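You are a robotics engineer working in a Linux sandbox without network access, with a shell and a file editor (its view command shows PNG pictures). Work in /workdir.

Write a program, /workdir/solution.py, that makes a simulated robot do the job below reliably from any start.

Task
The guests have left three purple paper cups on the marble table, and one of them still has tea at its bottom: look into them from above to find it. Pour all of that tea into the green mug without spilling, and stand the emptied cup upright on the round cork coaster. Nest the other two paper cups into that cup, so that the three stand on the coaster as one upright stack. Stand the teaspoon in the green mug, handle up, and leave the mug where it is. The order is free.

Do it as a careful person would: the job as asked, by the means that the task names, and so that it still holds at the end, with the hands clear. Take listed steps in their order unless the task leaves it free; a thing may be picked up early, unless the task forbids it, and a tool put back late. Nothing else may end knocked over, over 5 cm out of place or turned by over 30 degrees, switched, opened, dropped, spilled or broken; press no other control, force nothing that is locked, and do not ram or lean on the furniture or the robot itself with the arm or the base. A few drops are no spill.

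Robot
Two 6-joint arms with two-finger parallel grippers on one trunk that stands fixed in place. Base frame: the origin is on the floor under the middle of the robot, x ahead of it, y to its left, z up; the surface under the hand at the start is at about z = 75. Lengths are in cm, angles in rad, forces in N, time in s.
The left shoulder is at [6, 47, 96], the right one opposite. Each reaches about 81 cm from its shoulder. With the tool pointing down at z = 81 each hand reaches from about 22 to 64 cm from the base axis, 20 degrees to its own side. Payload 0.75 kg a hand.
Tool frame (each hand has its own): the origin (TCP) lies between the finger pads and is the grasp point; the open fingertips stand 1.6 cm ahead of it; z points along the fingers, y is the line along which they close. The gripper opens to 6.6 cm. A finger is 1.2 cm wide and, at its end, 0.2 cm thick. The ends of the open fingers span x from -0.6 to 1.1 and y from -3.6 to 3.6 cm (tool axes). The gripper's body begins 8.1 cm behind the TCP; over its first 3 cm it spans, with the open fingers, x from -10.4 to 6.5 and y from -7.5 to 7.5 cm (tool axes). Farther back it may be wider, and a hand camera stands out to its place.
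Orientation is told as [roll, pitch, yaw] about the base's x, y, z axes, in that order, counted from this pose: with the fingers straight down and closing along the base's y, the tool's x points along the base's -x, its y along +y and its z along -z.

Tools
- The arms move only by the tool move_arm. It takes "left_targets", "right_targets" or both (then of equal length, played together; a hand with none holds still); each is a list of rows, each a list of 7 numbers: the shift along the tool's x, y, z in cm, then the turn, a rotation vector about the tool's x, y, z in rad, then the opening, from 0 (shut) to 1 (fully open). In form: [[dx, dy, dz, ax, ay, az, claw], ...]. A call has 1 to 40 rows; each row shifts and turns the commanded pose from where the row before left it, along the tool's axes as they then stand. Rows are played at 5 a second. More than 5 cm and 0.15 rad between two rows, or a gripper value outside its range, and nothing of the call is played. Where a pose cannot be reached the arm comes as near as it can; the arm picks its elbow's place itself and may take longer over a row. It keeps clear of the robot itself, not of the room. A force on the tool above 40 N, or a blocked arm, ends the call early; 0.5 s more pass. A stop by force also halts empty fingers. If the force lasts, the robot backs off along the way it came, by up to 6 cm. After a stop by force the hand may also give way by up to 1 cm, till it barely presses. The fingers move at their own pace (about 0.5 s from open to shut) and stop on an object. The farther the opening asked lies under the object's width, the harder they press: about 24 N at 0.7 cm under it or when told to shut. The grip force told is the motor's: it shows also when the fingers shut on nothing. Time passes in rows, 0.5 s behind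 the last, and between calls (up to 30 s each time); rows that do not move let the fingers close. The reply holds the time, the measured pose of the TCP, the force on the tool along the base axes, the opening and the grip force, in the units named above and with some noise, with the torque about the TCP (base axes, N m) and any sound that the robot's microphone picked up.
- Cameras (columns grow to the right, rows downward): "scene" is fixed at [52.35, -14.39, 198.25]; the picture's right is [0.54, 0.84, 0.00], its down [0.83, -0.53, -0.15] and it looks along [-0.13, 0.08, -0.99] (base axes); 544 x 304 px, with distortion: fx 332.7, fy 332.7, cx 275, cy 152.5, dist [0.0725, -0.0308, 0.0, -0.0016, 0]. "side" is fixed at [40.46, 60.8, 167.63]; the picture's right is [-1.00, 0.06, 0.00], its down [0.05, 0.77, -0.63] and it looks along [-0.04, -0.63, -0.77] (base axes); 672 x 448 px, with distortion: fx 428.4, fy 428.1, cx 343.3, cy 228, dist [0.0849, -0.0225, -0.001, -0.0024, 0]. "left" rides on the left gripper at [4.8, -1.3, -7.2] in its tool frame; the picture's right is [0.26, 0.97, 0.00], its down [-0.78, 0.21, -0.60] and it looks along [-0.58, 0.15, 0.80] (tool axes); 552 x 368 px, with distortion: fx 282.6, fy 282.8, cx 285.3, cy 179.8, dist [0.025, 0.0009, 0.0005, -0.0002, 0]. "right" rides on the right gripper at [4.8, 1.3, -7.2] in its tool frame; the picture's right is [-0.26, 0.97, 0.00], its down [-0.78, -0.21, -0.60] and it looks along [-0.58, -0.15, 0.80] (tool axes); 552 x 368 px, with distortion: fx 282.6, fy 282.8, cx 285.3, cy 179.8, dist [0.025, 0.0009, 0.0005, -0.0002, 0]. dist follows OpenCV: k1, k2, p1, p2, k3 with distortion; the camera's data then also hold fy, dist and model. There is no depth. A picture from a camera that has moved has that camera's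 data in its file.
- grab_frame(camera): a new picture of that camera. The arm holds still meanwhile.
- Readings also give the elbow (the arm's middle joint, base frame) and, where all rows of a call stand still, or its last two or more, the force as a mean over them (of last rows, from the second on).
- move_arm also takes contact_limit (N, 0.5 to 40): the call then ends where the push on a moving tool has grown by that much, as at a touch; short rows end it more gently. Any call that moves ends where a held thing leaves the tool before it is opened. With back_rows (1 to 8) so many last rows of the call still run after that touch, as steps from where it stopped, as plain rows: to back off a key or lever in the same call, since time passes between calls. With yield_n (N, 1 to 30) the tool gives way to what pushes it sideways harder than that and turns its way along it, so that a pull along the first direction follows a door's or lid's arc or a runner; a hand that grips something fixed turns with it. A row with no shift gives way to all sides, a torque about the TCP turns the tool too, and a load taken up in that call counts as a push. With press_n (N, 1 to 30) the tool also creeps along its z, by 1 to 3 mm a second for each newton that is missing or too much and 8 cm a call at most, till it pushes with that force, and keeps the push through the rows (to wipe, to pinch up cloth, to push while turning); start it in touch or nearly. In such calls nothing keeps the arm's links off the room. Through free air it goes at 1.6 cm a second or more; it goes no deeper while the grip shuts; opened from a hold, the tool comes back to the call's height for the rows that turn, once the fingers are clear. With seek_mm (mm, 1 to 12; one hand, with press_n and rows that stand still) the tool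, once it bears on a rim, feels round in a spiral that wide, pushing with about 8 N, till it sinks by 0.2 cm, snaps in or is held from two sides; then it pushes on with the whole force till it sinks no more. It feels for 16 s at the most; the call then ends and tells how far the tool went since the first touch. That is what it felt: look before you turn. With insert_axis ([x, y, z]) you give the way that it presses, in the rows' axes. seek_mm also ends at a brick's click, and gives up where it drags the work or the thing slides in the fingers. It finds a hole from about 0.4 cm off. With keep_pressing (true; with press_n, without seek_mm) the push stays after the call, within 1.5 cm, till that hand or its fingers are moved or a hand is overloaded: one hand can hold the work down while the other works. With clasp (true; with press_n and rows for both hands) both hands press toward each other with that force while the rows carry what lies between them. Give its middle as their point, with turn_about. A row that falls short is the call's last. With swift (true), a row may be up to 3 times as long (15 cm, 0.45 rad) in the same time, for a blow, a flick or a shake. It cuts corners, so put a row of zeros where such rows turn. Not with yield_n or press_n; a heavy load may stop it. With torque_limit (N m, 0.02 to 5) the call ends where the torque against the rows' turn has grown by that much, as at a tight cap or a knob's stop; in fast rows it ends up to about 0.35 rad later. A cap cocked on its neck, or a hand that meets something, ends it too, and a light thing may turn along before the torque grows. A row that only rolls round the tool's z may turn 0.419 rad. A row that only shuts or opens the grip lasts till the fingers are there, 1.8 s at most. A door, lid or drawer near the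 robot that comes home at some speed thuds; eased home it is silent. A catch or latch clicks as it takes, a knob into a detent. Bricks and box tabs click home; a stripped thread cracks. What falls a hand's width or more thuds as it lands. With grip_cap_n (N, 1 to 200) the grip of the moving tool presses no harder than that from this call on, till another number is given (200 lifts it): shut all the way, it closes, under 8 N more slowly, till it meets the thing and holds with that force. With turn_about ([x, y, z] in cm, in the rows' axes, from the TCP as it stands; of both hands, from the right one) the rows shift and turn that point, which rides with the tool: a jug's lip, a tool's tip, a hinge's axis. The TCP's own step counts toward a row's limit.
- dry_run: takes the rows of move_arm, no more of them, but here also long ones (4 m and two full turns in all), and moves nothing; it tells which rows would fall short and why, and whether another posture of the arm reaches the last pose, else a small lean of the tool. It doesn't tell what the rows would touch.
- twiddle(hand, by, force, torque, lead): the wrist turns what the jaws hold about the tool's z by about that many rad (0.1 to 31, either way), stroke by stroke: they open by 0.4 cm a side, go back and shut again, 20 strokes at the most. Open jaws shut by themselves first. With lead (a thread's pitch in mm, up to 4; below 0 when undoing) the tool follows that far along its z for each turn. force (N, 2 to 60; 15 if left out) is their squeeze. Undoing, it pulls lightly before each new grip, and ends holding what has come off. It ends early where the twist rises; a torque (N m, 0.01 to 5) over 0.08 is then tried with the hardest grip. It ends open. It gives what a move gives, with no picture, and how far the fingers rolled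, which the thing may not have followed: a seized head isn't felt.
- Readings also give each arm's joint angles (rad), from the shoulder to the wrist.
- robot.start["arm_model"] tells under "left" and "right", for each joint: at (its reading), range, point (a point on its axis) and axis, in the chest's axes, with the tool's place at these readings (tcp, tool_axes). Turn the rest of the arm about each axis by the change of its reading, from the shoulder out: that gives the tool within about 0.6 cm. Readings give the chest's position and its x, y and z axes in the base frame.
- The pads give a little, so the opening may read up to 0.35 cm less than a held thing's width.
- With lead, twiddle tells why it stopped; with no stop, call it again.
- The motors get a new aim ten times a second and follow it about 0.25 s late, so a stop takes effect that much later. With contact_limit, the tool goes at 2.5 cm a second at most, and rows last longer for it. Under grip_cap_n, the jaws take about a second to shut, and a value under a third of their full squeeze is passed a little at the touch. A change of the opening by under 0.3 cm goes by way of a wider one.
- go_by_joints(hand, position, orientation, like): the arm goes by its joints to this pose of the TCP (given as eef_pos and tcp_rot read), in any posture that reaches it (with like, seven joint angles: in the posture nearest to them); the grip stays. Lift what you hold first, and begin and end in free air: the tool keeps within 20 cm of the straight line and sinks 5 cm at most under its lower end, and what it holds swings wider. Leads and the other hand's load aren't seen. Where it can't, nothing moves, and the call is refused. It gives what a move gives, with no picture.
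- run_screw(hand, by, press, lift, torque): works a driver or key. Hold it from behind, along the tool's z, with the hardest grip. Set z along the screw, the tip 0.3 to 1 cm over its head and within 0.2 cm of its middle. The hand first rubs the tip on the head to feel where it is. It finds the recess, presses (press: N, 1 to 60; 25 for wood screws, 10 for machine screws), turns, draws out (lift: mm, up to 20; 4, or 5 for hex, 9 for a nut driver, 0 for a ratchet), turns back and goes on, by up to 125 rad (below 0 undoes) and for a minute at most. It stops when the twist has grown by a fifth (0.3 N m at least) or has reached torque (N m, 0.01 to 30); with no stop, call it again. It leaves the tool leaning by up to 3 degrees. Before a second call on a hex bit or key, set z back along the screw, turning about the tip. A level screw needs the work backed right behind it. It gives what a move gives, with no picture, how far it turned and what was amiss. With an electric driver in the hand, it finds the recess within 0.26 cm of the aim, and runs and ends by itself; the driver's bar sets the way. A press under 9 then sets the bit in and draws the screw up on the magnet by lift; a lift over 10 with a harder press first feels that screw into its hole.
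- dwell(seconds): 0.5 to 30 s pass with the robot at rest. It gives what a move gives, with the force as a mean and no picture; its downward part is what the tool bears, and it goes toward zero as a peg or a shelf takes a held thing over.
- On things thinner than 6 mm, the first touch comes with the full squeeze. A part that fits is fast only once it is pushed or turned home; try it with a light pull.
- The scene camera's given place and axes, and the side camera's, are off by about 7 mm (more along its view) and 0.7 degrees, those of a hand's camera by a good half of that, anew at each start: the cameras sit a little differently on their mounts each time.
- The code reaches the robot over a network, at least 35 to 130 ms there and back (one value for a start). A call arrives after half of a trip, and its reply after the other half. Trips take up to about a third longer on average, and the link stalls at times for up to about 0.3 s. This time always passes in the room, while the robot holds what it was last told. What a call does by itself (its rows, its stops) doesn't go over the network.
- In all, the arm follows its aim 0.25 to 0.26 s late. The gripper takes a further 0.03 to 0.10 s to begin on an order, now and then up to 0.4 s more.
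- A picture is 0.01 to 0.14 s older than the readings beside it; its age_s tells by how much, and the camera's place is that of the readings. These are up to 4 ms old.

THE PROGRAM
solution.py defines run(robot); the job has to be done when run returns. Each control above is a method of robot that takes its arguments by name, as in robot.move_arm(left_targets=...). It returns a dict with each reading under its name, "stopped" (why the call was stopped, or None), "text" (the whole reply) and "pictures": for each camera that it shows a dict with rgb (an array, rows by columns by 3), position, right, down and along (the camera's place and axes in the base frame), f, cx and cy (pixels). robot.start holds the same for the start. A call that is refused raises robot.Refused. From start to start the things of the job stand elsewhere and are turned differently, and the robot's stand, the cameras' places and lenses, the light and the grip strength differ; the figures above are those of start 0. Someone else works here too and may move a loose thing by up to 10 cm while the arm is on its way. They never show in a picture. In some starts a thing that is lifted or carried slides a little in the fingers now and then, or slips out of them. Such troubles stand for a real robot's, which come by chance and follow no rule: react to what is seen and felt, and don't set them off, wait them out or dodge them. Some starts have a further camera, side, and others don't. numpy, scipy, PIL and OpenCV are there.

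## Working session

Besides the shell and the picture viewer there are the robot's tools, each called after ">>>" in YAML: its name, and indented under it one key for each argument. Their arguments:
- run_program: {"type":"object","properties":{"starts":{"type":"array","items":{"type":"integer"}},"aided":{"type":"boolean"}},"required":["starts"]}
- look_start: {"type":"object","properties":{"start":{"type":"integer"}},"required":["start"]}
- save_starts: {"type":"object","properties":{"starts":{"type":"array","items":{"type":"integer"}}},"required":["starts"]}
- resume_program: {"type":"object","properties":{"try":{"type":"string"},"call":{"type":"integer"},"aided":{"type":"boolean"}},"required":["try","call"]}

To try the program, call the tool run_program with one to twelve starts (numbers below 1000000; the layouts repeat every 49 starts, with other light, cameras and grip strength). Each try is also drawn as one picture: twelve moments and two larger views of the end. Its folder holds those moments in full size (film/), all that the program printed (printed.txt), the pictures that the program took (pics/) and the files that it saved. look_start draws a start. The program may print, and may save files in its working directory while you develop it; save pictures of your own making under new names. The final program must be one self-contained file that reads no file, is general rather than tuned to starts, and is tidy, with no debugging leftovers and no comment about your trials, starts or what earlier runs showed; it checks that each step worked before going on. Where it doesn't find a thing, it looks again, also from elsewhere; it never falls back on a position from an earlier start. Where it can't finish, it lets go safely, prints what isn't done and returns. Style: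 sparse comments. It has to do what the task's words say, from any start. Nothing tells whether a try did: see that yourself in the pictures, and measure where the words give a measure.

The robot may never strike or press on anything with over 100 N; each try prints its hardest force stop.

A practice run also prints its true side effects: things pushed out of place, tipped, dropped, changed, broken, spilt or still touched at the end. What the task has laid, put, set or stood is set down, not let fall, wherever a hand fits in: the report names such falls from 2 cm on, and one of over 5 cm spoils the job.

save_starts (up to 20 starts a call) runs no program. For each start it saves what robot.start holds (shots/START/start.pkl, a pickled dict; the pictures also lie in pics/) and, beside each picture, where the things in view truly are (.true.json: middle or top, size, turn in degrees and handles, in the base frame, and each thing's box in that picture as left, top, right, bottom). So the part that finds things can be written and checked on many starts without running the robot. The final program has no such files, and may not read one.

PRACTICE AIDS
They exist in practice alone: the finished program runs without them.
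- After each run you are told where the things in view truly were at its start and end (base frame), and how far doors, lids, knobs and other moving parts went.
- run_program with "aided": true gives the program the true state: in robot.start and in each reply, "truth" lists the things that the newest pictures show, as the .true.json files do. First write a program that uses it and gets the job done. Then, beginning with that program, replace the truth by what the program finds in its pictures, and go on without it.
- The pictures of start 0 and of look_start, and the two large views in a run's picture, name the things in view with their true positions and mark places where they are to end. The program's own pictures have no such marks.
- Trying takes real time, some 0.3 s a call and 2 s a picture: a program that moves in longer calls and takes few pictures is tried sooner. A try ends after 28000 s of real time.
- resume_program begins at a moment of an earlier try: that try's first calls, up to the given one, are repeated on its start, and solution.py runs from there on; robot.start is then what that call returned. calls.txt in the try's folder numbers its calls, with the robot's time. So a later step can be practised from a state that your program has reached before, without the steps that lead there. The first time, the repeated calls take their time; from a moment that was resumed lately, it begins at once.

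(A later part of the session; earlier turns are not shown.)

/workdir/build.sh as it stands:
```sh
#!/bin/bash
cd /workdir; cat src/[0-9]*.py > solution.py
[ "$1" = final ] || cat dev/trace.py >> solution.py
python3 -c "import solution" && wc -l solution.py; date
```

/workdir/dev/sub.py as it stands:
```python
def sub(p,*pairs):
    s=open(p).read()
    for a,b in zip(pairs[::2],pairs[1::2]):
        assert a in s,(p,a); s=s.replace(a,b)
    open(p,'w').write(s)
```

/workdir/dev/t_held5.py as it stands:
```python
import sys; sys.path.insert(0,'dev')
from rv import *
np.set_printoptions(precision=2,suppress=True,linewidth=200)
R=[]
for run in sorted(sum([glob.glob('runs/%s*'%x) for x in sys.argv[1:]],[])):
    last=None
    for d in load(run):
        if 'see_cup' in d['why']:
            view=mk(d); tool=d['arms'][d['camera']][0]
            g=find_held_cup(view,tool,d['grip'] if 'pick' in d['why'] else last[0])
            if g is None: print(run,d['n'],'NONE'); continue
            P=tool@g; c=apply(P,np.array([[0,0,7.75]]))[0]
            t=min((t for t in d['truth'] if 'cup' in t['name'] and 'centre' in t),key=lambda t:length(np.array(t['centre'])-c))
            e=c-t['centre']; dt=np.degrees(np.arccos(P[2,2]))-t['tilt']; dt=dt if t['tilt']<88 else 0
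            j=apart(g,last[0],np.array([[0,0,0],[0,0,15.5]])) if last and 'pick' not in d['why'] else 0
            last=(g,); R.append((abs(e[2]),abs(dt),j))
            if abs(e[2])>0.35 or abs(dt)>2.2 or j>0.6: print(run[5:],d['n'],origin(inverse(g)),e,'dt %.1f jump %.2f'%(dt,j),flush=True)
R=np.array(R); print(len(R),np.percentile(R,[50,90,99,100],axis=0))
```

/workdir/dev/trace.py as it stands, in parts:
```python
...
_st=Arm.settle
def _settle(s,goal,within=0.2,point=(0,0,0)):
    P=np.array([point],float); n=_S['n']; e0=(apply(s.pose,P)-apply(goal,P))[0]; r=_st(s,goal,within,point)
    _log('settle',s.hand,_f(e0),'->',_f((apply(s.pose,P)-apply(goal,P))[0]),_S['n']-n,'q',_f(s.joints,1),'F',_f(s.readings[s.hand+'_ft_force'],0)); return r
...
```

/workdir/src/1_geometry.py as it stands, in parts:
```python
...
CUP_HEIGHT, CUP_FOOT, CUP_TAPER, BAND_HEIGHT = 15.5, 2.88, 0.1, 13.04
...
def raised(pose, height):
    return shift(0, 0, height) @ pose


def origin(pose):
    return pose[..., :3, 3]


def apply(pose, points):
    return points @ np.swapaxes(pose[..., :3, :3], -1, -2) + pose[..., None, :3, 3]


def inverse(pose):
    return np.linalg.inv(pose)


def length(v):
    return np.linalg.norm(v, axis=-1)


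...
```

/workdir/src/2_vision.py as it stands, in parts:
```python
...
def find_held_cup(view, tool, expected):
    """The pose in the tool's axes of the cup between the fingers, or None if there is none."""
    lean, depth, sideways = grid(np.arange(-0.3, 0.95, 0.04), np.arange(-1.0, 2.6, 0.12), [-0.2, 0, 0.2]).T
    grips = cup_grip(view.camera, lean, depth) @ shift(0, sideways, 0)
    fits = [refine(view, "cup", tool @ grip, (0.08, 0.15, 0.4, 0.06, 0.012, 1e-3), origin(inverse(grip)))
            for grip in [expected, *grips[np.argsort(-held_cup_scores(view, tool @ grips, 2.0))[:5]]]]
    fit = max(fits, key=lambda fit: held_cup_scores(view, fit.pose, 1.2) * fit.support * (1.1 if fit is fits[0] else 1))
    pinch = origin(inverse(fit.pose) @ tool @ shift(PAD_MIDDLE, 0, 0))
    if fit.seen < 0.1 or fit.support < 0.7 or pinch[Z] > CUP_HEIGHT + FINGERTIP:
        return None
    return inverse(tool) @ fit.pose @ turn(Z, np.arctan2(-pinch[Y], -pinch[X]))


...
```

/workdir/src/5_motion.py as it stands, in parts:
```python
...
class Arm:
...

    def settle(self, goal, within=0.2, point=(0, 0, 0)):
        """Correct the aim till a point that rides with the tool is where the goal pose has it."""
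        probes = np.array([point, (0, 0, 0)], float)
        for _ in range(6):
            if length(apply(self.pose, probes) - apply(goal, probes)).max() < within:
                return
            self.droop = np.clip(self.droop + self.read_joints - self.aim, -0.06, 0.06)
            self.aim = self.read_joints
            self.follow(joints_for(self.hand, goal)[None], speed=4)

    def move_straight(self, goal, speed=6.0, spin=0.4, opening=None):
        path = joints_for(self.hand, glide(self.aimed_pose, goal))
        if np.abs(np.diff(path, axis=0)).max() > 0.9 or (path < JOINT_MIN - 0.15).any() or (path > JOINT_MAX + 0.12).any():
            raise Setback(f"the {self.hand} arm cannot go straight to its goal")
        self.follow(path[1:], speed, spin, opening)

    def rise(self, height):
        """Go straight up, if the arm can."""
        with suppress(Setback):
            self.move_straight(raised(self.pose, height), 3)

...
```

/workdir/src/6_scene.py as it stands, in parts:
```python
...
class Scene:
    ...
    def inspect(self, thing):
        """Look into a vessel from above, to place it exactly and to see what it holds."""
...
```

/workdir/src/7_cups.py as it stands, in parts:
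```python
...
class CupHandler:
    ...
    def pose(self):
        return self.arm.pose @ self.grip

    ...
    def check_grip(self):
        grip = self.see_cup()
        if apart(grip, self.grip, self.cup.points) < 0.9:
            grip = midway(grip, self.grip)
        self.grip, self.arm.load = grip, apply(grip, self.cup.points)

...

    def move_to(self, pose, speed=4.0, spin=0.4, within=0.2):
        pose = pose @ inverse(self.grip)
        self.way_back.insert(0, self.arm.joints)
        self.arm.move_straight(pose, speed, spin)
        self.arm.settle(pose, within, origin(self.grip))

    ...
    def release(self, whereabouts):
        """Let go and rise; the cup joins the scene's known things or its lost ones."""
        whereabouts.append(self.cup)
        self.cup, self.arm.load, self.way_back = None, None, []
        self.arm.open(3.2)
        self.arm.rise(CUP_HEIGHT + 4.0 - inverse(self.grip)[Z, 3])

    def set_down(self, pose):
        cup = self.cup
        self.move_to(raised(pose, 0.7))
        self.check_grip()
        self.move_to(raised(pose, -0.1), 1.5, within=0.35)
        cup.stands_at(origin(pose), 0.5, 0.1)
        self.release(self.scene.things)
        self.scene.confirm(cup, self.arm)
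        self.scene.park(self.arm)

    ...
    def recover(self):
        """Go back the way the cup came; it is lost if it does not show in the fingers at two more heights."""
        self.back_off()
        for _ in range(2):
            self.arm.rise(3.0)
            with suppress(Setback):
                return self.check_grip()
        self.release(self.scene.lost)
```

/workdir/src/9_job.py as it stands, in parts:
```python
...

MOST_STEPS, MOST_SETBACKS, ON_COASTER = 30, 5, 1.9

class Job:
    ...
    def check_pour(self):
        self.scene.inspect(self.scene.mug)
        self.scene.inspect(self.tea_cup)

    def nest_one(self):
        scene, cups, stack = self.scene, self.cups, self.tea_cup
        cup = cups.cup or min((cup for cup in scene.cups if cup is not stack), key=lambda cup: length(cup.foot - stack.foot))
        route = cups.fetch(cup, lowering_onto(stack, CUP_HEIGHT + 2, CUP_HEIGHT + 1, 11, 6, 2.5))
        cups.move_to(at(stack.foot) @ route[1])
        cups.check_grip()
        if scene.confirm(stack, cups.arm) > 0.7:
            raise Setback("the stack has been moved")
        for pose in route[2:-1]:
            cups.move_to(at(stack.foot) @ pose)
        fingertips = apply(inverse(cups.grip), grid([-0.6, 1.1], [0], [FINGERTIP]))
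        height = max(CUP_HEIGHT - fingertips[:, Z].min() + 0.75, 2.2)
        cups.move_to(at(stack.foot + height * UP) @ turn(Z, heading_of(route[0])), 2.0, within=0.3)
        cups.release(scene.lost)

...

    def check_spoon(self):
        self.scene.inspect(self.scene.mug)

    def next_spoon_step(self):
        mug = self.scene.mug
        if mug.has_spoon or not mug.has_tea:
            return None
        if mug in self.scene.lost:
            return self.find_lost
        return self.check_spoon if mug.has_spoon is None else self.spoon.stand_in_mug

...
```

```bash
cd /workdir && python3 - <<'E'
import sys; sys.path.insert(0,'dev')
from sub import sub
sub('src/5_motion.py','''    def settle(self, goal, within=0.2, point=(0, 0, 0)):
        """Correct the aim till a point that rides with the tool is where the goal pose has it."""
        probes = np.array([point, (0, 0, 0)], float)
        for _ in range(6):
            if length(apply(self.pose, probes) - apply(goal, probes)).max() < within:
''','''    def settle(self, goal, within=0.2, point=(0, 0, 0), corrections=6):
        """Correct the aim till a point that rides with the tool is where the goal has it, or the tool is borne up."""
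        probes = np.array([point, (0, 0, 0)], float)
        for _ in range(corrections):
            misses = apply(self.pose, probes) - apply(goal, probes)
            if length(misses).max() < within or (self.upward_push > 13 and misses[0, Z] > 0):
''','''        with suppress(Setback):
            self.move_straight(raised(self.pose, height), 3)
''','''        goal = raised(self.pose, height)
        with suppress(Setback):
            self.move_straight(goal, 3)
            self.settle(goal, 1.2)
''')
sub('src/7_cups.py','''    def move_to(self, pose, speed=4.0, spin=0.4, within=0.2):
''','''    def move_to(self, pose, speed=4.0, spin=0.4, within=0.2, corrections=6):
''','''self.arm.settle(pose, within, origin(self.grip))''','''self.arm.settle(pose, within, origin(self.grip), corrections)''',
'''        whereabouts.append(self.cup)
''','''        rim = self.pose[Z, 3] + CUP_HEIGHT
        whereabouts.append(self.cup)
''','self.arm.rise(CUP_HEIGHT + 4.0 - inverse(self.grip)[Z, 3])','self.arm.rise(rim + 4.5 - self.arm.pose[Z, 3])',
'''        self.move_to(raised(pose, 0.7))
        self.check_grip()
        self.move_to(raised(pose, -0.1), 1.5, within=0.35)
''','''        self.move_to(raised(pose, 1.0))
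        self.check_grip()
        self.move_to(raised(pose, -0.1), 1.5, within=0.35, corrections=1)
''')
sub('src/9_job.py','2.0, within=0.3)','2.0, within=0.3, corrections=2)',
'''    def check_spoon(self):
        self.scene.inspect(self.scene.mug)
''','''    def check_mug(self):
        self.scene.inspect(self.scene.mug)
''','''        if mug.has_spoon or not mug.has_tea:
''','''        if mug.has_spoon or mug.has_tea is False:
''','return self.check_spoon if mug.has_spoon is None else','return self.check_mug if None in (mug.has_tea, mug.has_spoon) else',
'''        self.scene.inspect(self.scene.mug)
        self.scene.inspect(self.tea_cup)''','''        self.check_mug()
        self.scene.inspect(self.tea_cup)''','MOST_STEPS, MOST_SETBACKS, ON_COASTER = 30, 5, 1.9','MOST_STEPS, MOST_SETBACKS, ON_COASTER = 45, 8, 1.9')
E
./build.sh; time python3 dev/t_held5.py 012 010 009_start[2-8]; grep -B1 "> release" runs/012_*/out.txt | grep "settle" | cut -c6-130
```

```text
1846 solution.py
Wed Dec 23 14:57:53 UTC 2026
009_start2 108 [-4.31 -0.25 14.08] [ 0.26 -0.09  0.03] dt -0.3 jump 0.90
009_start8 114 [-4.24 -0.25 14.19] [-0.13 -0.09 -0.1 ] dt 0.3 jump 0.60
010_start12 140 [-4.14 -0.25 14.05] [0.37 0.1  0.49] dt 2.4 jump 0.55
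010_start13 73 [-4.13  0.24 13.99] [-0.68  0.09  0.02] dt 0.5 jump 0.91
010_start13 158 [-4.28 -0.25 14.53] [-0.29  0.04 -0.1 ] dt -0.3 jump 1.03
010_start16 76 [-4.23 -0.25 13.9 ] [ 0.11  0.07 -0.04] dt -0.7 jump 1.17
010_start18 47 [-4.09  0.24 14.08] [ 0.24 -0.08 -0.01] dt -0.3 jump 0.89
010_start19 61 [-4.36  0.22 14.86] [ 0.    0.21 -0.16] dt -0.5 jump 0.87
010_start19 87 [-4.35  0.23 14.85] [ 0.    0.45 -0.06] dt 0.0 jump 0.63
010_start19 93 [-4.36  0.23 14.93] [-0.06  0.33 -0.06] dt 0.1 jump 0.76
010_start56 57 [-4.01  0.25 13.27] [ 0.47 -0.47  0.44] dt -0.7 jump 0.90
012_start18 47 [-4.39  0.24 15.76] [ 0.26 -0.08 -0.15] dt -0.8 jump 2.70
012_start19 47 [-4.58  0.22 15.78] [ 0.02  0.27 -0.12] dt -0.3 jump 2.64
012_start19 82 [-4.53  0.23 15.78] [-0.01  0.21 -0.11] dt -0.1 jump 0.73
012_start49 76 [-4.27  0.25 14.11] [ 0.53  0.22 -0.07] dt -0.2 jump 0.70
012_start50 109 [-4.32 -0.25 14.19] [0.72 0.43 0.01] dt 0.2 jump 1.28
012_start55 78 [-4.08  0.24 14.45] [-0.07 -0.37 -0.03] dt 0.0 jump 0.92
012_start58 209 [-4.19 -0.23 14.7 ] [0.5  0.03 0.54] dt 0.7 jump 0.43
012_start60 77 [-4.24 -0.25 14.34] [-0.07 -0.02  0.17] dt 0.6 jump 0.98
524 [[0.07 0.34 0.06]
 [0.17 0.84 0.22]
 [0.24 1.43 0.97]
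 [0.54 2.39 2.7 ]]
012_start16/out.txt- 82   145     settle left [-0.08 -0.14 0.05] -> [-0.08 -0.14 0.05] 0 q [0.7 -0.0 2.2 -0.1 1.0 0.5] F [-1 
012_start16/out.txt-114   211    settle left [0.01 -0.00 0.10] -> [0.01 -0.00 0.10] 0 q [0.3 0.0 2.0 0.1 1.2 2.4] F [3 0 7]
012_start16/out.txt-140   254    settle left [-0.03 -0.05 -0.00] -> [-0.03 -0.05 -0.00] 0 q [0.1 -0.3 2.3 0.4 1.2 -2.1] F [-1
012_start16/out.txt-179   329     settle right [-0.18 -0.09 -0.14] -> [-0.18 -0.09 -0.14] 0 q [0.8 0.9 1.3 1.8 0.8 1.0] F [-1
012_start17/out.txt- 88   170     settle left [0.15 -0.09 0.19] -> [0.15 -0.09 0.19] 0 q [0.6 -0.0 2.2 -0.3 0.9 1.0] F [3 -1 
012_start17/out.txt-126   249    settle left [-0.01 -0.09 0.01] -> [-0.01 -0.09 0.01] 0 q [0.2 0.0 2.0 0.1 1.2 2.3] F [3 -1 7
012_start17/out.txt-159   301    settle left [-0.11 -0.03 0.03] -> [-0.11 -0.03 0.03] 0 q [0.6 -0.2 2.2 -0.1 1.1 -0.2] F [2 -
012_start17/out.txt-205   393     settle right [-0.20 -0.13 0.04] -> [-0.20 -0.13 0.04] 0 q [0.6 0.8 1.2 1.0 1.5 -2.1] F [-3 
012_start18/out.txt- 87   158      settle right [0.09 0.36 0.64] -> [-0.01 0.31 0.33] 6 q [1.0 0.5 1.4 0.2 0.9 -0.9] F [-4 4 
012_start19/out.txt- 84   148      settle right [-0.21 0.33 0.03] -> [-0.21 0.23 0.02] 1 q [1.0 0.7 1.1 0.1 0.9 -0.6] F [12 2
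012_start19/out.txt-105   181     settle left [0.01 -0.01 -0.01] -> [0.01 -0.01 -0.01] 0 q [0.5 -0.1 2.2 -0.0 0.9 -1.4] F [1 
012_start19/out.txt-138   245    settle left [-0.07 -0.05 0.02] -> [-0.07 -0.05 0.02] 0 q [0.3 0.2 1.8 0.1 1.3 2.6] F [0 0 6]
012_start19/out.txt-163   288    settle left [-0.04 -0.06 -0.02] -> [-0.04 -0.06 -0.02] 0 q [0.4 -0.1 2.1 -0.0 1.1 -1.4] F [1
012_start19/out.txt-201   353     settle right [-0.04 -0.00 0.26] -> [-0.04 -0.00 0.26] 0 q [1.0 0.9 1.2 -0.3 1.0 -1.7] F [3 
012_start19/out.txt-240   419     settle right [-0.27 -0.02 -0.15] -> [-0.08 0.05 -0.23] 1 q [0.2 0.7 1.5 1.1 1.5 0.8] F [10 
012_start49/out.txt- 80   149      settle right [0.08 -0.05 0.06] -> [0.08 -0.05 0.06] 0 q [1.1 0.7 1.1 -0.0 1.3 -1.0] F [-1 
012_start49/out.txt-103   185     settle left [0.14 -0.28 0.09] -> [0.14 -0.28 0.09] 0 q [0.9 0.1 2.0 0.0 0.9 -1.5] F [2 -2 6
012_start49/out.txt-140   247    settle left [0.01 -0.03 -0.06] -> [0.01 -0.03 -0.06] 0 q [0.9 0.1 1.9 -0.0 1.0 -1.1] F [2 -2
012_start49/out.txt-172   296    settle left [-0.05 0.16 0.05] -> [-0.05 0.16 0.05] 0 q [0.9 0.0 1.9 0.1 0.9 -0.7] F [2 -1 5]
012_start49/out.txt-216   376     settle right [-0.12 -0.22 -0.17] -> [0.09 -0.05 -0.14] 1 q [1.1 0.7 1.6 -1.1 1.5 -0.8] F [3
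012_start50/out.txt- 82   155     settle left [0.05 -0.06 0.14] -> [0.05 -0.06 0.14] 0 q [0.3 -0.0 2.2 -0.1 1.0 0.4] F [2 -1 
012_start50/out.txt-118   219    settle left [-0.13 -0.04 0.08] -> [-0.13 -0.04 0.08] 0 q [0.4 -0.1 2.1 -0.1 1.1 0.7] F [1 -1
012_start50/out.txt-146   267    settle left [-0.17 -0.07 -0.13] -> [-0.17 -0.07 -0.13] 0 q [0.4 -0.3 2.3 -0.1 1.1 -0.4] F [0
012_start50/out.txt-187   351     settle right [-0.11 -0.33 -0.22] -> [0.04 0.19 -0.07] 1 q [1.2 0.8 1.4 -1.5 1.0 -1.0] F [-4
012_start51/out.txt- 81   146     settle left [-0.03 -0.12 0.11] -> [-0.03 -0.12 0.11] 0 q [0.7 0.1 2.0 -0.1 1.1 0.4] F [-0 -
012_start51/out.txt-115   217    settle left [-0.23 0.07 -0.07] -> [-0.23 0.07 -0.07] 0 q [0.4 0.1 1.9 0.1 1.2 2.4] F [2 -1 7
012_start51/out.txt-147   268    settle left [-0.03 0.07 0.08] -> [-0.03 0.07 0.08] 0 q [0.3 -0.2 2.2 0.1 1.1 -2.6] F [1 1 7]
012_start51/out.txt-187   342     settle right [-0.06 -0.04 -0.12] -> [-0.06 -0.04 -0.12] 0 q [0.7 0.7 1.6 1.6 1.0 0.9] F [-4
012_start52/out.txt- 83   145     settle left [0.13 0.01 0.16] -> [0.13 0.01 0.16] 0 q [0.4 0.3 1.8 -0.1 1.1 0.5] F [3 -2 10]
012_start52/out.txt-114   207    settle left [-0.15 0.07 0.08] -> [-0.15 0.07 0.08] 0 q [0.4 0.0 2.0 -0.1 1.0 -0.9] F [1 -1 5
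012_start52/out.txt-145   255    settle left [0.07 -0.02 0.13] -> [0.07 -0.02 0.13] 0 q [0.4 0.1 1.9 -0.1 1.2 -0.3] F [2 -1 6
012_start52/out.txt-183   332     settle right [0.05 -0.06 -0.01] -> [0.05 -0.06 -0.01] 0 q [0.8 0.6 1.7 1.6 0.7 1.0] F [0 2 
012_start53/out.txt- 84   146     settle left [0.15 -0.18 0.10] -> [0.15 -0.18 0.10] 0 q [0.6 0.1 2.1 -0.1 1.1 0.7] F [0 -2 7
012_start53/out.txt-116   217    settle left [-0.15 -0.11 -0.00] -> [-0.15 -0.11 -0.00] 0 q [0.3 -0.0 2.0 0.1 1.2 2.4] F [1 -
012_start53/out.txt-144   265    settle left [-0.07 -0.08 -0.01] -> [-0.07 -0.08 -0.01] 0 q [0.3 -0.3 2.3 0.1 1.1 -2.7] F [0 
012_start53/out.txt-184   337     settle right [0.11 -0.01 -0.07] -> [0.11 -0.01 -0.07] 0 q [1.2 0.6 1.7 -1.4 0.8 -1.1] F [-1
012_start55/out.txt- 86   149      settle right [0.15 0.17 0.54] -> [0.01 -0.12 0.11] 1 q [1.0 0.7 1.0 0.1 1.0 -0.6] F [6 9 4
012_start55/out.txt-108   184     settle left [-0.11 -0.10 0.13] -> [-0.11 -0.10 0.13] 0 q [0.6 -0.0 2.2 -0.1 1.0 0.2] F [1 0
012_start55/out.txt-142   256    settle left [0.11 0.03 -0.05] -> [0.11 0.03 -0.05] 0 q [0.2 0.0 2.0 0.1 1.2 2.3] F [1 -0 7]
012_start55/out.txt-179   311    settle left [0.05 -0.02 0.05] -> [0.05 -0.02 0.05] 0 q [-0.0 -0.2 2.3 0.6 1.3 -2.4] F [1 1 5
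012_start55/out.txt-224   393     settle right [-0.04 0.03 -0.08] -> [-0.04 0.03 -0.08] 0 q [0.4 0.8 1.3 1.1 1.4 -2.1] F [-4 
012_start58/out.txt- 60   108      settle left [-0.13 -0.14 0.35] -> [-0.06 -0.17 0.24] 1 q [0.9 0.8 1.0 0.1 1.0 -0.4] F [-15
012_start58/out.txt-119   199      settle right [0.06 0.24 0.34] -> [0.17 0.08 0.14] 4 q [0.9 0.8 0.8 0.1 1.3 -0.9] F [5 5 7]
012_start58/out.txt-143   234     settle left [0.13 0.04 0.09] -> [0.13 0.04 0.09] 0 q [0.5 0.1 2.0 0.0 0.9 -1.6] F [2 -0 8]
012_start58/out.txt-183   298    settle left [0.22 -0.22 0.39] -> [0.02 -0.00 -0.06] 1 q [0.7 0.2 1.8 -0.1 1.1 -0.1] F [-0 -2
012_start58/out.txt-214   348    settle left [0.18 -0.03 0.01] -> [0.18 -0.03 0.01] 0 q [0.6 -0.1 2.1 0.1 0.7 -0.6] F [-1 -2 
012_start58/out.txt-254   418     settle right [-0.08 -0.17 -0.28] -> [0.01 0.02 0.04] 1 q [0.3 0.8 1.5 1.4 1.3 0.9] F [-16 -
012_start60/out.txt- 86   153     settle left [0.23 -0.14 0.26] -> [0.25 -0.16 0.16] 2 q [0.7 -0.0 2.2 -0.2 0.9 0.3] F [-4 1 
012_start60/out.txt-123   224    settle left [0.08 0.07 0.16] -> [0.08 0.07 0.16] 0 q [0.3 0.1 1.9 0.1 1.2 2.4] F [2 -0 6]
012_start60/out.txt-153   270    settle left [0.22 -0.06 0.13] -> [0.22 -0.06 0.13] 0 q [0.7 -0.0 2.0 -0.1 1.2 0.2] F [1 -1 6
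012_start60/out.txt-192   344     settle right [-0.21 -0.22 -0.13] -> [0.03 0.14 0.02] 1 q [0.6 0.8 1.5 1.7 0.9 0.9] F [-14 -
real	1m45.:00s
user	1m42.662s
sys	0m3.276s
```

```bash
cd /workdir && python3 - <<'E'
import sys; sys.path.insert(0,'dev')
from sub import sub
sub('src/2_vision.py',' * fit.support * (1.1 if fit is fits[0] else 1))',' * fit.support ** 2)')
E
./build.sh; time python3 dev/t_held5.py 012_start58 010_start12 010_start56; time python3 dev/fake.py 18 3 2>&1 | tail -8 | cut -c1-300
```

```text
1846 solution.py
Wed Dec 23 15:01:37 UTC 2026
010_start12 140 [-4.14 -0.25 14.08] [0.41 0.17 0.48] dt 2.3 jump 0.47
010_start56 57 [-3.95  0.25 13.17] [ 0.55 -0.47  0.55] dt -0.4 jump 0.95
60 [[0.05 0.3  0.08]
 [0.16 0.75 0.33]
 [0.51 1.67 0.71]
 [0.55 2.34 0.95]]
18 All done. mu:r4 co:l0 cu:l0 cu:l0 sp:r1 sim 328 calls 102 cpu 6 [32.6 12.2] [ 38. -14.]
3 All done. mu:l0 cu:l0 cu:l0 sp:r6 sim 308 calls 93 cpu 6 [32.7 16.2] [37.  1.]
real	0m13.469s
user	0m13.037s
sys	0m0.615s

real	0m12.123s
user	0m11.548s
sys	0m1.052s
```

>>> run_program:
  starts: [18,67,68,54,59,61,62,63,64,65,66,105]
  aided: true

```text
start 18: the program ran to its end; ended at 102 s after 51 calls; force stops 0; side effects: cup near tipped; cup near is still touched; picture: runs/013_start18/film.png
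truly, at the start (base frame, cm): used paper cup middle [32.6, 12.2, 82.7], turned 159.0 degrees; mug middle [36.5, -12.6, 79.7], turned 127.0 degrees; coaster top [29.0, 25.5, 75.6], turned -90.0 degrees; used paper cup middle [56.3, 23.9, 82.7], turned 52.0 degrees; used paper cup middle [37.8, 38.9, 82.7], turned 140.0 degrees; teaspoon middle [29.6, -43.2, 75.7], turned -57.0 degrees; mug green top [37.6, -14.0, 75.7], turned 127.0 degrees; coaster middle [29.0, 25.5, 75.3], turned -90.0 degrees
truly, at the end (base frame, cm): used paper cup middle [30.3, -6.7, 88.6], turned 87.0 degrees; mug middle [36.5, -12.6, 79.7], turned 127.0 degrees; coaster top [29.0, 25.5, 75.6], turned -90.0 degrees; used paper cup middle [56.3, 23.9, 82.7], turned 52.0 degrees; cup near top [26.6, -2.9, 84.2], turned 87.0 degrees; used paper cup middle [37.8, 38.9, 82.7], turned 140.0 degrees; cup far top [56.3, 23.9, 75.9], turned 52.0 degrees; teaspoon middle [29.6, -43.2, 75.7], turned -57.0 degrees; coaster middle [29.0, 25.5, 75.3], turned -90.0 degrees
CRASH ^^^^^^^^^^^^^^^^^^^^^^^^^^^^^^^^^^^^^^^^^^^^^^
  File "solution.py", line 1368, in move_to
    self.arm.settle(pose, within, origin(self.grip), corrections)
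    ~~~~~~~~~~~~~~~^^^^^^^^^^^^^^^^^^^^^^^^^^^^^^^^^^^^^^^^^^^^^^
TypeError: _settle() takes from 2 to 4 positional arguments but 5 were given

start 67: the program ran to its end; ended at 99 s after 50 calls; force stops 0; side effects: cup near tipped; cup near is still touched; picture: runs/013_start67/film.png
truly, at the start (base frame, cm): used paper cup middle [32.6, 12.2, 82.7], turned 159.0 degrees; mug middle [36.5, -12.6, 79.7], turned 127.0 degrees; coaster top [29.0, 25.5, 75.6], turned -90.0 degrees; used paper cup middle [56.3, 23.9, 82.7], turned 52.0 degrees; cup near top [32.6, 12.2, 75.9], turned 159.0 degrees; used paper cup middle [37.8, 38.9, 82.7], turned 140.0 degrees; cup far top [56.3, 23.9, 75.9], turned 52.0 degrees; teaspoon middle [29.6, -43.2, 75.7], turned -57.0 degrees; mug green top [37.6, -14.0, 75.7], turned 127.0 degrees; coaster middle [29.0, 25.5, 75.3], turned -90.0 degrees
truly, at the end (base frame, cm): used paper cup middle [30.1, -6.8, 88.9], turned 86.0 degrees; mug middle [36.5, -12.6, 79.7], turned 127.0 degrees; coaster top [29.0, 25.5, 75.6], turned -90.0 degrees; used paper cup middle [56.3, 23.9, 82.7], turned 52.0 degrees; cup near top [26.4, -3.0, 84.6], turned 86.0 degrees; used paper cup middle [37.8, 38.9, 82.7], turned 140.0 degrees; cup far top [56.3, 23.9, 75.9], turned 52.0 degrees; teaspoon middle [29.6, -43.2, 75.7], turned -57.0 degrees; mug green top [37.6, -14.0, 75.7], turned 127.0 degrees; coaster middle [29.0, 25.5, 75.3], turned -90.0 degrees
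CRASH ^^^^^^^^^^^^^^^^^^^^^^^^^^^^^^^^^^^^^^^^^^^^^^
  File "solution.py", line 1368, in move_to
    self.arm.settle(pose, within, origin(self.grip), corrections)
    ~~~~~~~~~~~~~~~^^^^^^^^^^^^^^^^^^^^^^^^^^^^^^^^^^^^^^^^^^^^^^
TypeError: _settle() takes from 2 to 4 positional arguments but 5 were given

start 68: the program ran to its end; ended at 100 s after 50 calls; force stops 0; side effects: cup near tipped; cup near is still touched; picture: runs/013_start68/film.png
truly, at the start (base frame, cm): used paper cup middle [50.2, 3.1, 82.7], turned -148.0 degrees; mug middle [42.2, -18.0, 79.7], turned 101.0 degrees; coaster top [39.1, 32.5, 75.6], turned -144.0 degrees; used paper cup middle [59.9, 26.3, 82.7], turned -161.0 degrees; used paper cup middle [55.6, 42.2, 82.7], turned -18.0 degrees; cup far top [59.9, 26.3, 75.9], turned -161.0 degrees; teaspoon middle [51.2, -52.7, 75.7], turned -177.0 degrees; mug green top [42.5, -19.8, 75.7], turned 101.0 degrees; coaster middle [39.1, 32.5, 75.3], turned -144.0 degrees
truly, at the end (base frame, cm): used paper cup middle [35.2, -12.3, 88.9], turned 178.0 degrees; mug middle [42.2, -18.0, 79.7], turned 101.0 degrees; coaster top [39.1, 32.5, 75.6], turned -144.0 degrees; used paper cup middle [59.9, 26.3, 82.7], turned -161.0 degrees; cup near top [31.6, -8.5, 84.5], turned 178.0 degrees; used paper cup middle [55.6, 42.2, 82.7], turned -18.0 degrees; cup far top [59.9, 26.3, 75.9], turned -161.0 degrees; teaspoon middle [51.2, -52.7, 75.7], turned -177.0 degrees; mug green top [42.5, -19.8, 75.7], turned 101.0 degrees; coaster middle [39.1, 32.5, 75.3], turned -144.0 degrees
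CRASH ^^^^^^^^^^^^^^^^^^^^^^^^^^^^^^^^^^^^^^^^^^^^^^
  File "solution.py", line 1368, in move_to
    self.arm.settle(pose, within, origin(self.grip), corrections)
    ~~~~~~~~~~~~~~~^^^^^^^^^^^^^^^^^^^^^^^^^^^^^^^^^^^^^^^^^^^^^^
TypeError: _settle() takes from 2 to 4 positional arguments but 5 were given

start 54: the program ran to its end; ended at 97 s after 51 calls; force stops 0; side effects: cup near tipped; cup near is still touched; picture: runs/013_start54/film.png
truly, at the start (base frame, cm): used paper cup middle [36.1, 7.9, 82.7], turned 20.0 degrees; mug middle [25.3, -11.6, 79.7], turned -85.0 degrees; coaster top [28.4, 25.0, 75.6], turned 25.0 degrees; used paper cup middle [61.7, 21.6, 82.7], turned 37.0 degrees; used paper cup middle [41.3, 40.2, 82.7], turned 104.0 degrees; teaspoon middle [44.8, -47.5, 75.7], turned -75.0 degrees; mug green top [25.1, -9.8, 75.7], turned -85.0 degrees; coaster middle [28.4, 25.0, 75.3], turned 25.0 degrees
truly, at the end (base frame, cm): used paper cup middle [35.7, -9.9, 88.9], turned -43.0 degrees; mug middle [25.3, -11.6, 79.7], turned -85.0 degrees; coaster top [28.4, 25.0, 75.6], turned 25.0 degrees; used paper cup middle [61.7, 21.6, 82.7], turned 37.0 degrees; cup near top [41.0, -9.9, 84.5], turned -43.0 degrees; used paper cup middle [41.3, 40.2, 82.7], turned 104.0 degrees; cup far top [61.7, 21.6, 75.9], turned 37.0 degrees; teaspoon middle [44.8, -47.5, 75.7], turned -75.0 degrees; coaster middle [28.4, 25.0, 75.3], turned 25.0 degrees
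CRASH ^^^^^^^^^^^^^^^^^^^^^^^^^^^^^^^^^^^^^^^^^^^^^^
  File "solution.py", line 1368, in move_to
    self.arm.settle(pose, within, origin(self.grip), corrections)
    ~~~~~~~~~~~~~~~^^^^^^^^^^^^^^^^^^^^^^^^^^^^^^^^^^^^^^^^^^^^^^
TypeError: _settle() takes from 2 to 4 positional arguments but 5 were given

start 59: the program ran to its end; ended at 106 s after 54 calls; force stops 0; side effects: cup near tipped; cup near is still touched; picture: runs/013_start59/film.png
truly, at the start (base frame, cm): used paper cup middle [44.8, 2.2, 82.7], turned -62.0 degrees; mug middle [38.5, -19.3, 79.7], turned -22.0 degrees; coaster top [45.8, 20.7, 75.6], turned -173.0 degrees; used paper cup middle [63.6, 22.2, 82.7], turned -85.0 degrees; cup near top [44.8, 2.2, 75.9], turned -62.0 degrees; used paper cup middle [47.4, 41.3, 82.7], turned 17.0 degrees; teaspoon middle [43.0, -46.1, 75.7], turned 128.0 degrees; mug green top [36.8, -18.6, 75.7], turned -22.0 degrees; coaster middle [45.8, 20.7, 75.3], turned -173.0 degrees
truly, at the end (base frame, cm): used paper cup middle [31.4, -9.8, 88.7], turned -143.0 degrees; mug middle [38.5, -19.3, 79.7], turned -22.0 degrees; coaster top [45.8, 20.7, 75.6], turned -173.0 degrees; used paper cup middle [63.6, 22.2, 82.7], turned -85.0 degrees; cup near top [28.8, -5.2, 84.3], turned -143.0 degrees; used paper cup middle [47.4, 41.3, 82.7], turned 17.0 degrees; teaspoon middle [43.0, -46.1, 75.7], turned 128.0 degrees; mug green top [36.8, -18.6, 75.7], turned -22.0 degrees; coaster middle [45.8, 20.7, 75.3], turned -173.0 degrees
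CRASH ^^^^^^^^^^^^^^^^^^^^^^^^^^^^^^^^^^^^^^^^^^^^^^
  File "solution.py", line 1368, in move_to
    self.arm.settle(pose, within, origin(self.grip), corrections)
    ~~~~~~~~~~~~~~~^^^^^^^^^^^^^^^^^^^^^^^^^^^^^^^^^^^^^^^^^^^^^^
TypeError: _settle() takes from 2 to 4 positional arguments but 5 were given

start 61: the program ran to its end; ended at 101 s after 53 calls; force stops 0; side effects: cup near tipped; cup near is still touched; picture: runs/013_start61/film.png
truly, at the start (base frame, cm): used paper cup middle [42.0, 22.8, 82.7], turned -87.0 degrees; mug middle [50.1, 8.8, 79.7], turned 61.0 degrees; coaster top [43.1, 43.3, 75.6], turned -128.0 degrees; used paper cup middle [63.5, 38.8, 82.7], turned 28.0 degrees; used paper cup middle [48.0, 61.0, 82.7], turned -30.0 degrees; cup far top [63.5, 38.8, 75.9], turned 28.0 degrees; teaspoon middle [47.5, -43.8, 75.7], turned -4.0 degrees; mug green top [49.2, 7.2, 75.7], turned 61.0 degrees; coaster middle [43.1, 43.3, 75.3], turned -128.0 degrees
truly, at the end (base frame, cm): used paper cup middle [49.3, -3.4, 88.9], turned -81.0 degrees; mug middle [50.1, 8.8, 79.7], turned 61.0 degrees; coaster top [43.1, 43.3, 75.6], turned -128.0 degrees; used paper cup middle [63.5, 38.8, 82.7], turned 28.0 degrees; cup near top [49.5, -8.6, 84.5], turned -81.0 degrees; used paper cup middle [48.0, 61.0, 82.7], turned -30.0 degrees; cup far top [63.5, 38.8, 75.9], turned 28.0 degrees; teaspoon middle [47.5, -43.8, 75.7], turned -4.0 degrees; mug green top [49.2, 7.2, 75.7], turned 61.0 degrees
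CRASH ^^^^^^^^^^^^^^^^^^^^^^^^^^^^^^^^^^^^^^^^^^^^^^
  File "solution.py", line 1368, in move_to
    self.arm.settle(pose, within, origin(self.grip), corrections)
    ~~~~~~~~~~~~~~~^^^^^^^^^^^^^^^^^^^^^^^^^^^^^^^^^^^^^^^^^^^^^^
TypeError: _settle() takes from 2 to 4 positional arguments but 5 were given

start 62: the program ran to its end; ended at 103 s after 52 calls; force stops 0; side effects: cup near tipped; cup near is still touched; picture: runs/013_start62/film.png
truly, at the start (base frame, cm): used paper cup middle [43.4, 7.5, 82.7], turned 30.0 degrees; mug middle [48.8, -7.9, 79.7], turned 35.0 degrees; coaster top [45.4, 21.6, 75.6], turned -2.0 degrees; used paper cup middle [63.9, 18.2, 82.7], turned -7.0 degrees; used paper cup middle [48.4, 41.9, 82.7], turned 126.0 degrees; cup far top [63.9, 18.2, 75.9], turned -7.0 degrees; teaspoon middle [44.9, -46.1, 75.7], turned -79.0 degrees; mug green top [47.3, -8.9, 75.7], turned 35.0 degrees; coaster middle [45.4, 21.6, 75.3], turned -2.0 degrees
truly, at the end (base frame, cm): used paper cup middle [40.1, -1.4, 89.6], turned -4.0 degrees; mug middle [48.8, -7.9, 79.7], turned 35.0 degrees; coaster top [45.4, 21.6, 75.6], turned -2.0 degrees; used paper cup middle [63.9, 18.2, 82.7], turned -7.0 degrees; cup near top [36.6, 2.4, 85.1], turned -4.0 degrees; used paper cup middle [48.4, 41.9, 82.7], turned 126.0 degrees; cup far top [63.9, 18.2, 75.9], turned -7.0 degrees; teaspoon middle [44.9, -46.1, 75.7], turned -79.0 degrees; mug green top [47.3, -8.9, 75.7], turned 35.0 degrees; coaster middle [45.4, 21.6, 75.3], turned -2.0 degrees
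CRASH ^^^^^^^^^^^^^^^^^^^^^^^^^^^^^^^^^^^^^^^^^^^^^^
  File "solution.py", line 1368, in move_to
    self.arm.settle(pose, within, origin(self.grip), corrections)
    ~~~~~~~~~~~~~~~^^^^^^^^^^^^^^^^^^^^^^^^^^^^^^^^^^^^^^^^^^^^^^
TypeError: _settle() takes from 2 to 4 positional arguments but 5 were given

start 63: the program ran to its end; ended at 114 s after 55 calls; force stops 0; side effects: cup near tipped; cup near is still touched; picture: runs/013_start63/film.png
truly, at the start (base frame, cm): used paper cup middle [31.0, 4.4, 82.7], turned 121.0 degrees; mug middle [26.8, -14.1, 79.7], turned 23.0 degrees; coaster top [25.7, 22.8, 75.6], turned -2.0 degrees; used paper cup middle [54.4, 22.3, 82.7], turned -74.0 degrees; cup near top [31.0, 4.4, 75.9], turned 121.0 degrees; used paper cup middle [41.2, 29.9, 82.7], turned -1.0 degrees; cup far top [54.4, 22.3, 75.9], turned -74.0 degrees; teaspoon middle [30.9, -49.1, 75.7], turned -86.0 degrees; mug green top [25.2, -14.8, 75.7], turned 23.0 degrees; coaster middle [25.7, 22.8, 75.3], turned -2.0 degrees
truly, at the end (base frame, cm): used paper cup middle [35.5, -17.3, 88.9], turned 171.0 degrees; mug middle [26.8, -14.1, 79.7], turned 23.0 degrees; coaster top [25.7, 22.8, 75.6], turned -2.0 degrees; used paper cup middle [54.4, 22.3, 82.7], turned -74.0 degrees; cup near top [40.6, -18.6, 84.5], turned 171.0 degrees; used paper cup middle [41.2, 29.9, 82.7], turned -1.0 degrees; cup far top [54.4, 22.3, 75.9], turned -74.0 degrees; teaspoon middle [30.9, -49.1, 75.7], turned -86.0 degrees
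CRASH ^^^^^^^^^^^^^^^^^^^^^^^^^^^^^^^^^^^^^^^^^^^^^^
  File "solution.py", line 1368, in move_to
    self.arm.settle(pose, within, origin(self.grip), corrections)
    ~~~~~~~~~~~~~~~^^^^^^^^^^^^^^^^^^^^^^^^^^^^^^^^^^^^^^^^^^^^^^
TypeError: _settle() takes from 2 to 4 positional arguments but 5 were given

start 64: the program ran to its end; ended at 102 s after 49 calls; force stops 0; side effects: cup near tipped; cup near is still touched; cup near does not stay where it was left; picture: runs/013_start64/film.png
truly, at the start (base frame, cm): used paper cup middle [40.4, 13.9, 82.7], turned -146.0 degrees; mug middle [31.8, -9.5, 79.7], turned 58.0 degrees; coaster top [40.8, 38.4, 75.6], turned -86.0 degrees; used paper cup middle [61.8, 28.6, 82.7], turned -22.0 degrees; used paper cup middle [42.7, 54.0, 82.7], turned -122.0 degrees; cup far top [61.8, 28.6, 75.9], turned -22.0 degrees; teaspoon middle [39.6, -31.6, 75.7], turned -69.0 degrees; mug green top [30.9, -11.0, 75.7], turned 58.0 degrees; coaster middle [40.8, 38.4, 75.3], turned -86.0 degrees
truly, at the end (base frame, cm): used paper cup middle [28.3, -21.1, 88.9], turned -168.0 degrees; mug middle [31.8, -9.5, 79.7], turned 58.0 degrees; coaster top [40.8, 38.4, 75.6], turned -86.0 degrees; used paper cup middle [61.8, 28.6, 82.7], turned -22.0 degrees; cup near top [27.0, -26.2, 84.4], turned -168.0 degrees; used paper cup middle [42.7, 54.0, 82.7], turned -122.0 degrees; cup far top [61.8, 28.6, 75.9], turned -22.0 degrees; teaspoon middle [39.6, -31.6, 75.7], turned -69.0 degrees; mug green top [30.9, -11.0, 75.7], turned 58.0 degrees
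CRASH ^^^^^^^^^^^^^^^^^^^^^^^^^^^^^^^^^^^^^^^^^^^^^^
  File "solution.py", line 1368, in move_to
    self.arm.settle(pose, within, origin(self.grip), corrections)
    ~~~~~~~~~~~~~~~^^^^^^^^^^^^^^^^^^^^^^^^^^^^^^^^^^^^^^^^^^^^^^
TypeError: _settle() takes from 2 to 4 positional arguments but 5 were given

start 65: the program ran to its end; ended at 95 s after 51 calls; force stops 0; side effects: cup near tipped; cup near is still touched; picture: runs/013_start65/film.png
truly, at the start (base frame, cm): used paper cup middle [40.3, 20.1, 82.7], turned 87.0 degrees; mug middle [41.8, 5.9, 79.7], turned -115.0 degrees; coaster top [32.5, 34.3, 75.6], turned 18.0 degrees; used paper cup middle [67.1, 28.7, 82.7], turned -65.0 degrees; cup near top [40.3, 20.1, 75.9], turned 87.0 degrees; used paper cup middle [49.7, 42.4, 82.7], turned 153.0 degrees; cup far top [67.1, 28.7, 75.9], turned -65.0 degrees; teaspoon middle [49.1, -47.2, 75.7], turned -28.0 degrees; mug green top [42.6, 7.5, 75.7], turned -115.0 degrees; coaster middle [32.5, 34.3, 75.3], turned 18.0 degrees
truly, at the end (base frame, cm): used paper cup middle [37.4, -1.6, 89.0], turned 99.0 degrees; mug middle [41.8, 5.9, 79.7], turned -115.0 degrees; coaster top [32.5, 34.3, 75.6], turned 18.0 degrees; used paper cup middle [67.1, 28.7, 82.7], turned -65.0 degrees; cup near top [34.8, -6.2, 84.6], turned 99.0 degrees; used paper cup middle [49.7, 42.4, 82.7], turned 153.0 degrees; cup far top [67.1, 28.7, 75.9], turned -65.0 degrees; teaspoon middle [49.1, -47.2, 75.7], turned -28.0 degrees; mug green top [42.6, 7.5, 75.7], turned -115.0 degrees; coaster middle [32.5, 34.3, 75.3], turned 18.0 degrees
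CRASH ^^^^^^^^^^^^^^^^^^^^^^^^^^^^^^^^^^^^^^^^^^^^^^
  File "solution.py", line 1368, in move_to
    self.arm.settle(pose, within, origin(self.grip), corrections)
    ~~~~~~~~~~~~~~~^^^^^^^^^^^^^^^^^^^^^^^^^^^^^^^^^^^^^^^^^^^^^^
TypeError: _settle() takes from 2 to 4 positional arguments but 5 were given

start 66: the program ran to its end; ended at 109 s after 52 calls; force stops 0; side effects: cup near tipped; cup near is still touched; picture: runs/013_start66/film.png
truly, at the start (base frame, cm): used paper cup middle [37.9, 20.6, 82.7], turned 35.0 degrees; mug middle [39.2, -5.0, 79.7], turned 27.0 degrees; coaster top [33.7, 37.2, 75.6], turned 158.0 degrees; used paper cup middle [60.2, 34.2, 82.7], turned 22.0 degrees; used paper cup middle [45.2, 56.2, 82.7], turned -179.0 degrees; cup far top [60.2, 34.2, 75.9], turned 22.0 degrees; teaspoon middle [41.4, -40.4, 75.7], turned 176.0 degrees; mug green top [37.6, -5.8, 75.7], turned 27.0 degrees
truly, at the end (base frame, cm): used paper cup middle [32.8, -14.8, 88.5], turned 9.0 degrees; mug middle [39.2, -5.0, 79.7], turned 27.0 degrees; coaster top [33.7, 37.2, 75.6], turned 158.0 degrees; used paper cup middle [60.2, 34.2, 82.7], turned 22.0 degrees; cup near top [30.2, -19.3, 84.0], turned 9.0 degrees; used paper cup middle [45.2, 56.2, 82.7], turned -179.0 degrees; cup far top [60.2, 34.2, 75.9], turned 22.0 degrees; teaspoon middle [41.4, -40.4, 75.7], turned 176.0 degrees; mug green top [37.6, -5.8, 75.7], turned 27.0 degrees
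CRASH ^^^^^^^^^^^^^^^^^^^^^^^^^^^^^^^^^^^^^^^^^^^^^^
  File "solution.py", line 1368, in move_to
    self.arm.settle(pose, within, origin(self.grip), corrections)
    ~~~~~~~~~~~~~~~^^^^^^^^^^^^^^^^^^^^^^^^^^^^^^^^^^^^^^^^^^^^^^
TypeError: _settle() takes from 2 to 4 positional arguments but 5 were given

start 105: the program ran to its end; ended at 99 s after 51 calls; force stops 0; side effects: cup near tipped; cup near is still touched; picture: runs/013_start105/film.png
truly, at the start (base frame, cm): used paper cup middle [40.9, -5.0, 82.7], turned 65.0 degrees; mug middle [29.2, -25.9, 79.7], turned -139.0 degrees; coaster top [30.4, 15.8, 75.6], turned 31.0 degrees; used paper cup middle [54.0, 11.2, 82.7], turned 115.0 degrees; used paper cup middle [49.4, 30.0, 82.7], turned 5.0 degrees; teaspoon middle [35.3, -54.6, 75.7], turned -48.0 degrees; mug green top [30.6, -24.7, 75.7], turned -139.0 degrees; coaster middle [30.4, 15.8, 75.3], turned 31.0 degrees
truly, at the end (base frame, cm): used paper cup middle [27.7, -14.4, 88.6], turned -17.0 degrees; mug middle [29.2, -25.9, 79.7], turned -139.0 degrees; coaster top [30.4, 15.8, 75.6], turned 31.0 degrees; used paper cup middle [54.0, 11.2, 82.7], turned 115.0 degrees; cup near top [26.4, -9.3, 84.2], turned -17.0 degrees; used paper cup middle [49.4, 30.0, 82.7], turned 5.0 degrees; teaspoon middle [35.3, -54.6, 75.7], turned -48.0 degrees; mug green top [30.6, -24.7, 75.7], turned -139.0 degrees; coaster middle [30.4, 15.8, 75.3], turned 31.0 degrees
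CRASH ^^^^^^^^^^^^^^^^^^^^^^^^^^^^^^^^^^^^^^^^^^^^^^
  File "solution.py", line 1368, in move_to
    self.arm.settle(pose, within, origin(self.grip), corrections)
    ~~~~~~~~~~~~~~~^^^^^^^^^^^^^^^^^^^^^^^^^^^^^^^^^^^^^^^^^^^^^^
TypeError: _settle() takes from 2 to 4 positional arguments but 5 were given
```

```bash
cd /workdir && sed -i 's/def _settle(s,goal,within=0.2,point=(0,0,0)):/def _settle(s,goal,within=0.2,point=(0,0,0),*a,**k):/; s/r=_st(s,goal,within,point)/r=_st(s,goal,within,point,*a,**k)/' dev/trace.py && ./build.sh && rm -rf runs/013_* && df -h /workdir | tail -1
```

```text
1846 solution.py
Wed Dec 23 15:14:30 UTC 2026
/dev/vda        252G  4.4G   77G   6% /
```

>>> run_program:
  starts: [18]
  aided: true

```text
start 18: the program ran to its end; ended at 387 s after 208 calls; force stops 0; side effects: none; picture: runs/014_start18/film.png
truly, at the start (base frame, cm): used paper cup middle [32.6, 12.2, 82.7], turned 159.0 degrees; mug middle [36.5, -12.6, 79.7], turned 127.0 degrees; coaster top [29.0, 25.5, 75.6], turned -90.0 degrees; used paper cup middle [56.3, 23.9, 82.7], turned 52.0 degrees; used paper cup middle [37.8, 38.9, 82.7], turned 140.0 degrees; teaspoon middle [29.6, -43.2, 75.7], turned -57.0 degrees; mug green top [37.6, -14.0, 75.7], turned 127.0 degrees; coaster middle [29.0, 25.5, 75.3], turned -90.0 degrees
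truly, at the end (base frame, cm): used paper cup middle [29.2, 25.2, 83.3], turned -178.0 degrees; mug middle [36.5, -12.6, 79.7], turned 127.0 degrees; coaster top [29.0, 25.5, 75.6], turned -90.0 degrees; used paper cup middle [29.2, 25.2, 84.7], turned 128.0 degrees; cup near top [29.2, 25.2, 76.5], turned -178.0 degrees; used paper cup middle [29.2, 25.2, 86.0], turned 20.0 degrees; cup right top [29.2, 25.2, 77.8], turned 128.0 degrees; teaspoon middle [37.0, -12.0, 82.0], turned -76.0 degrees; mug green top [37.6, -14.0, 75.7], turned 127.0 degrees
All done.
```

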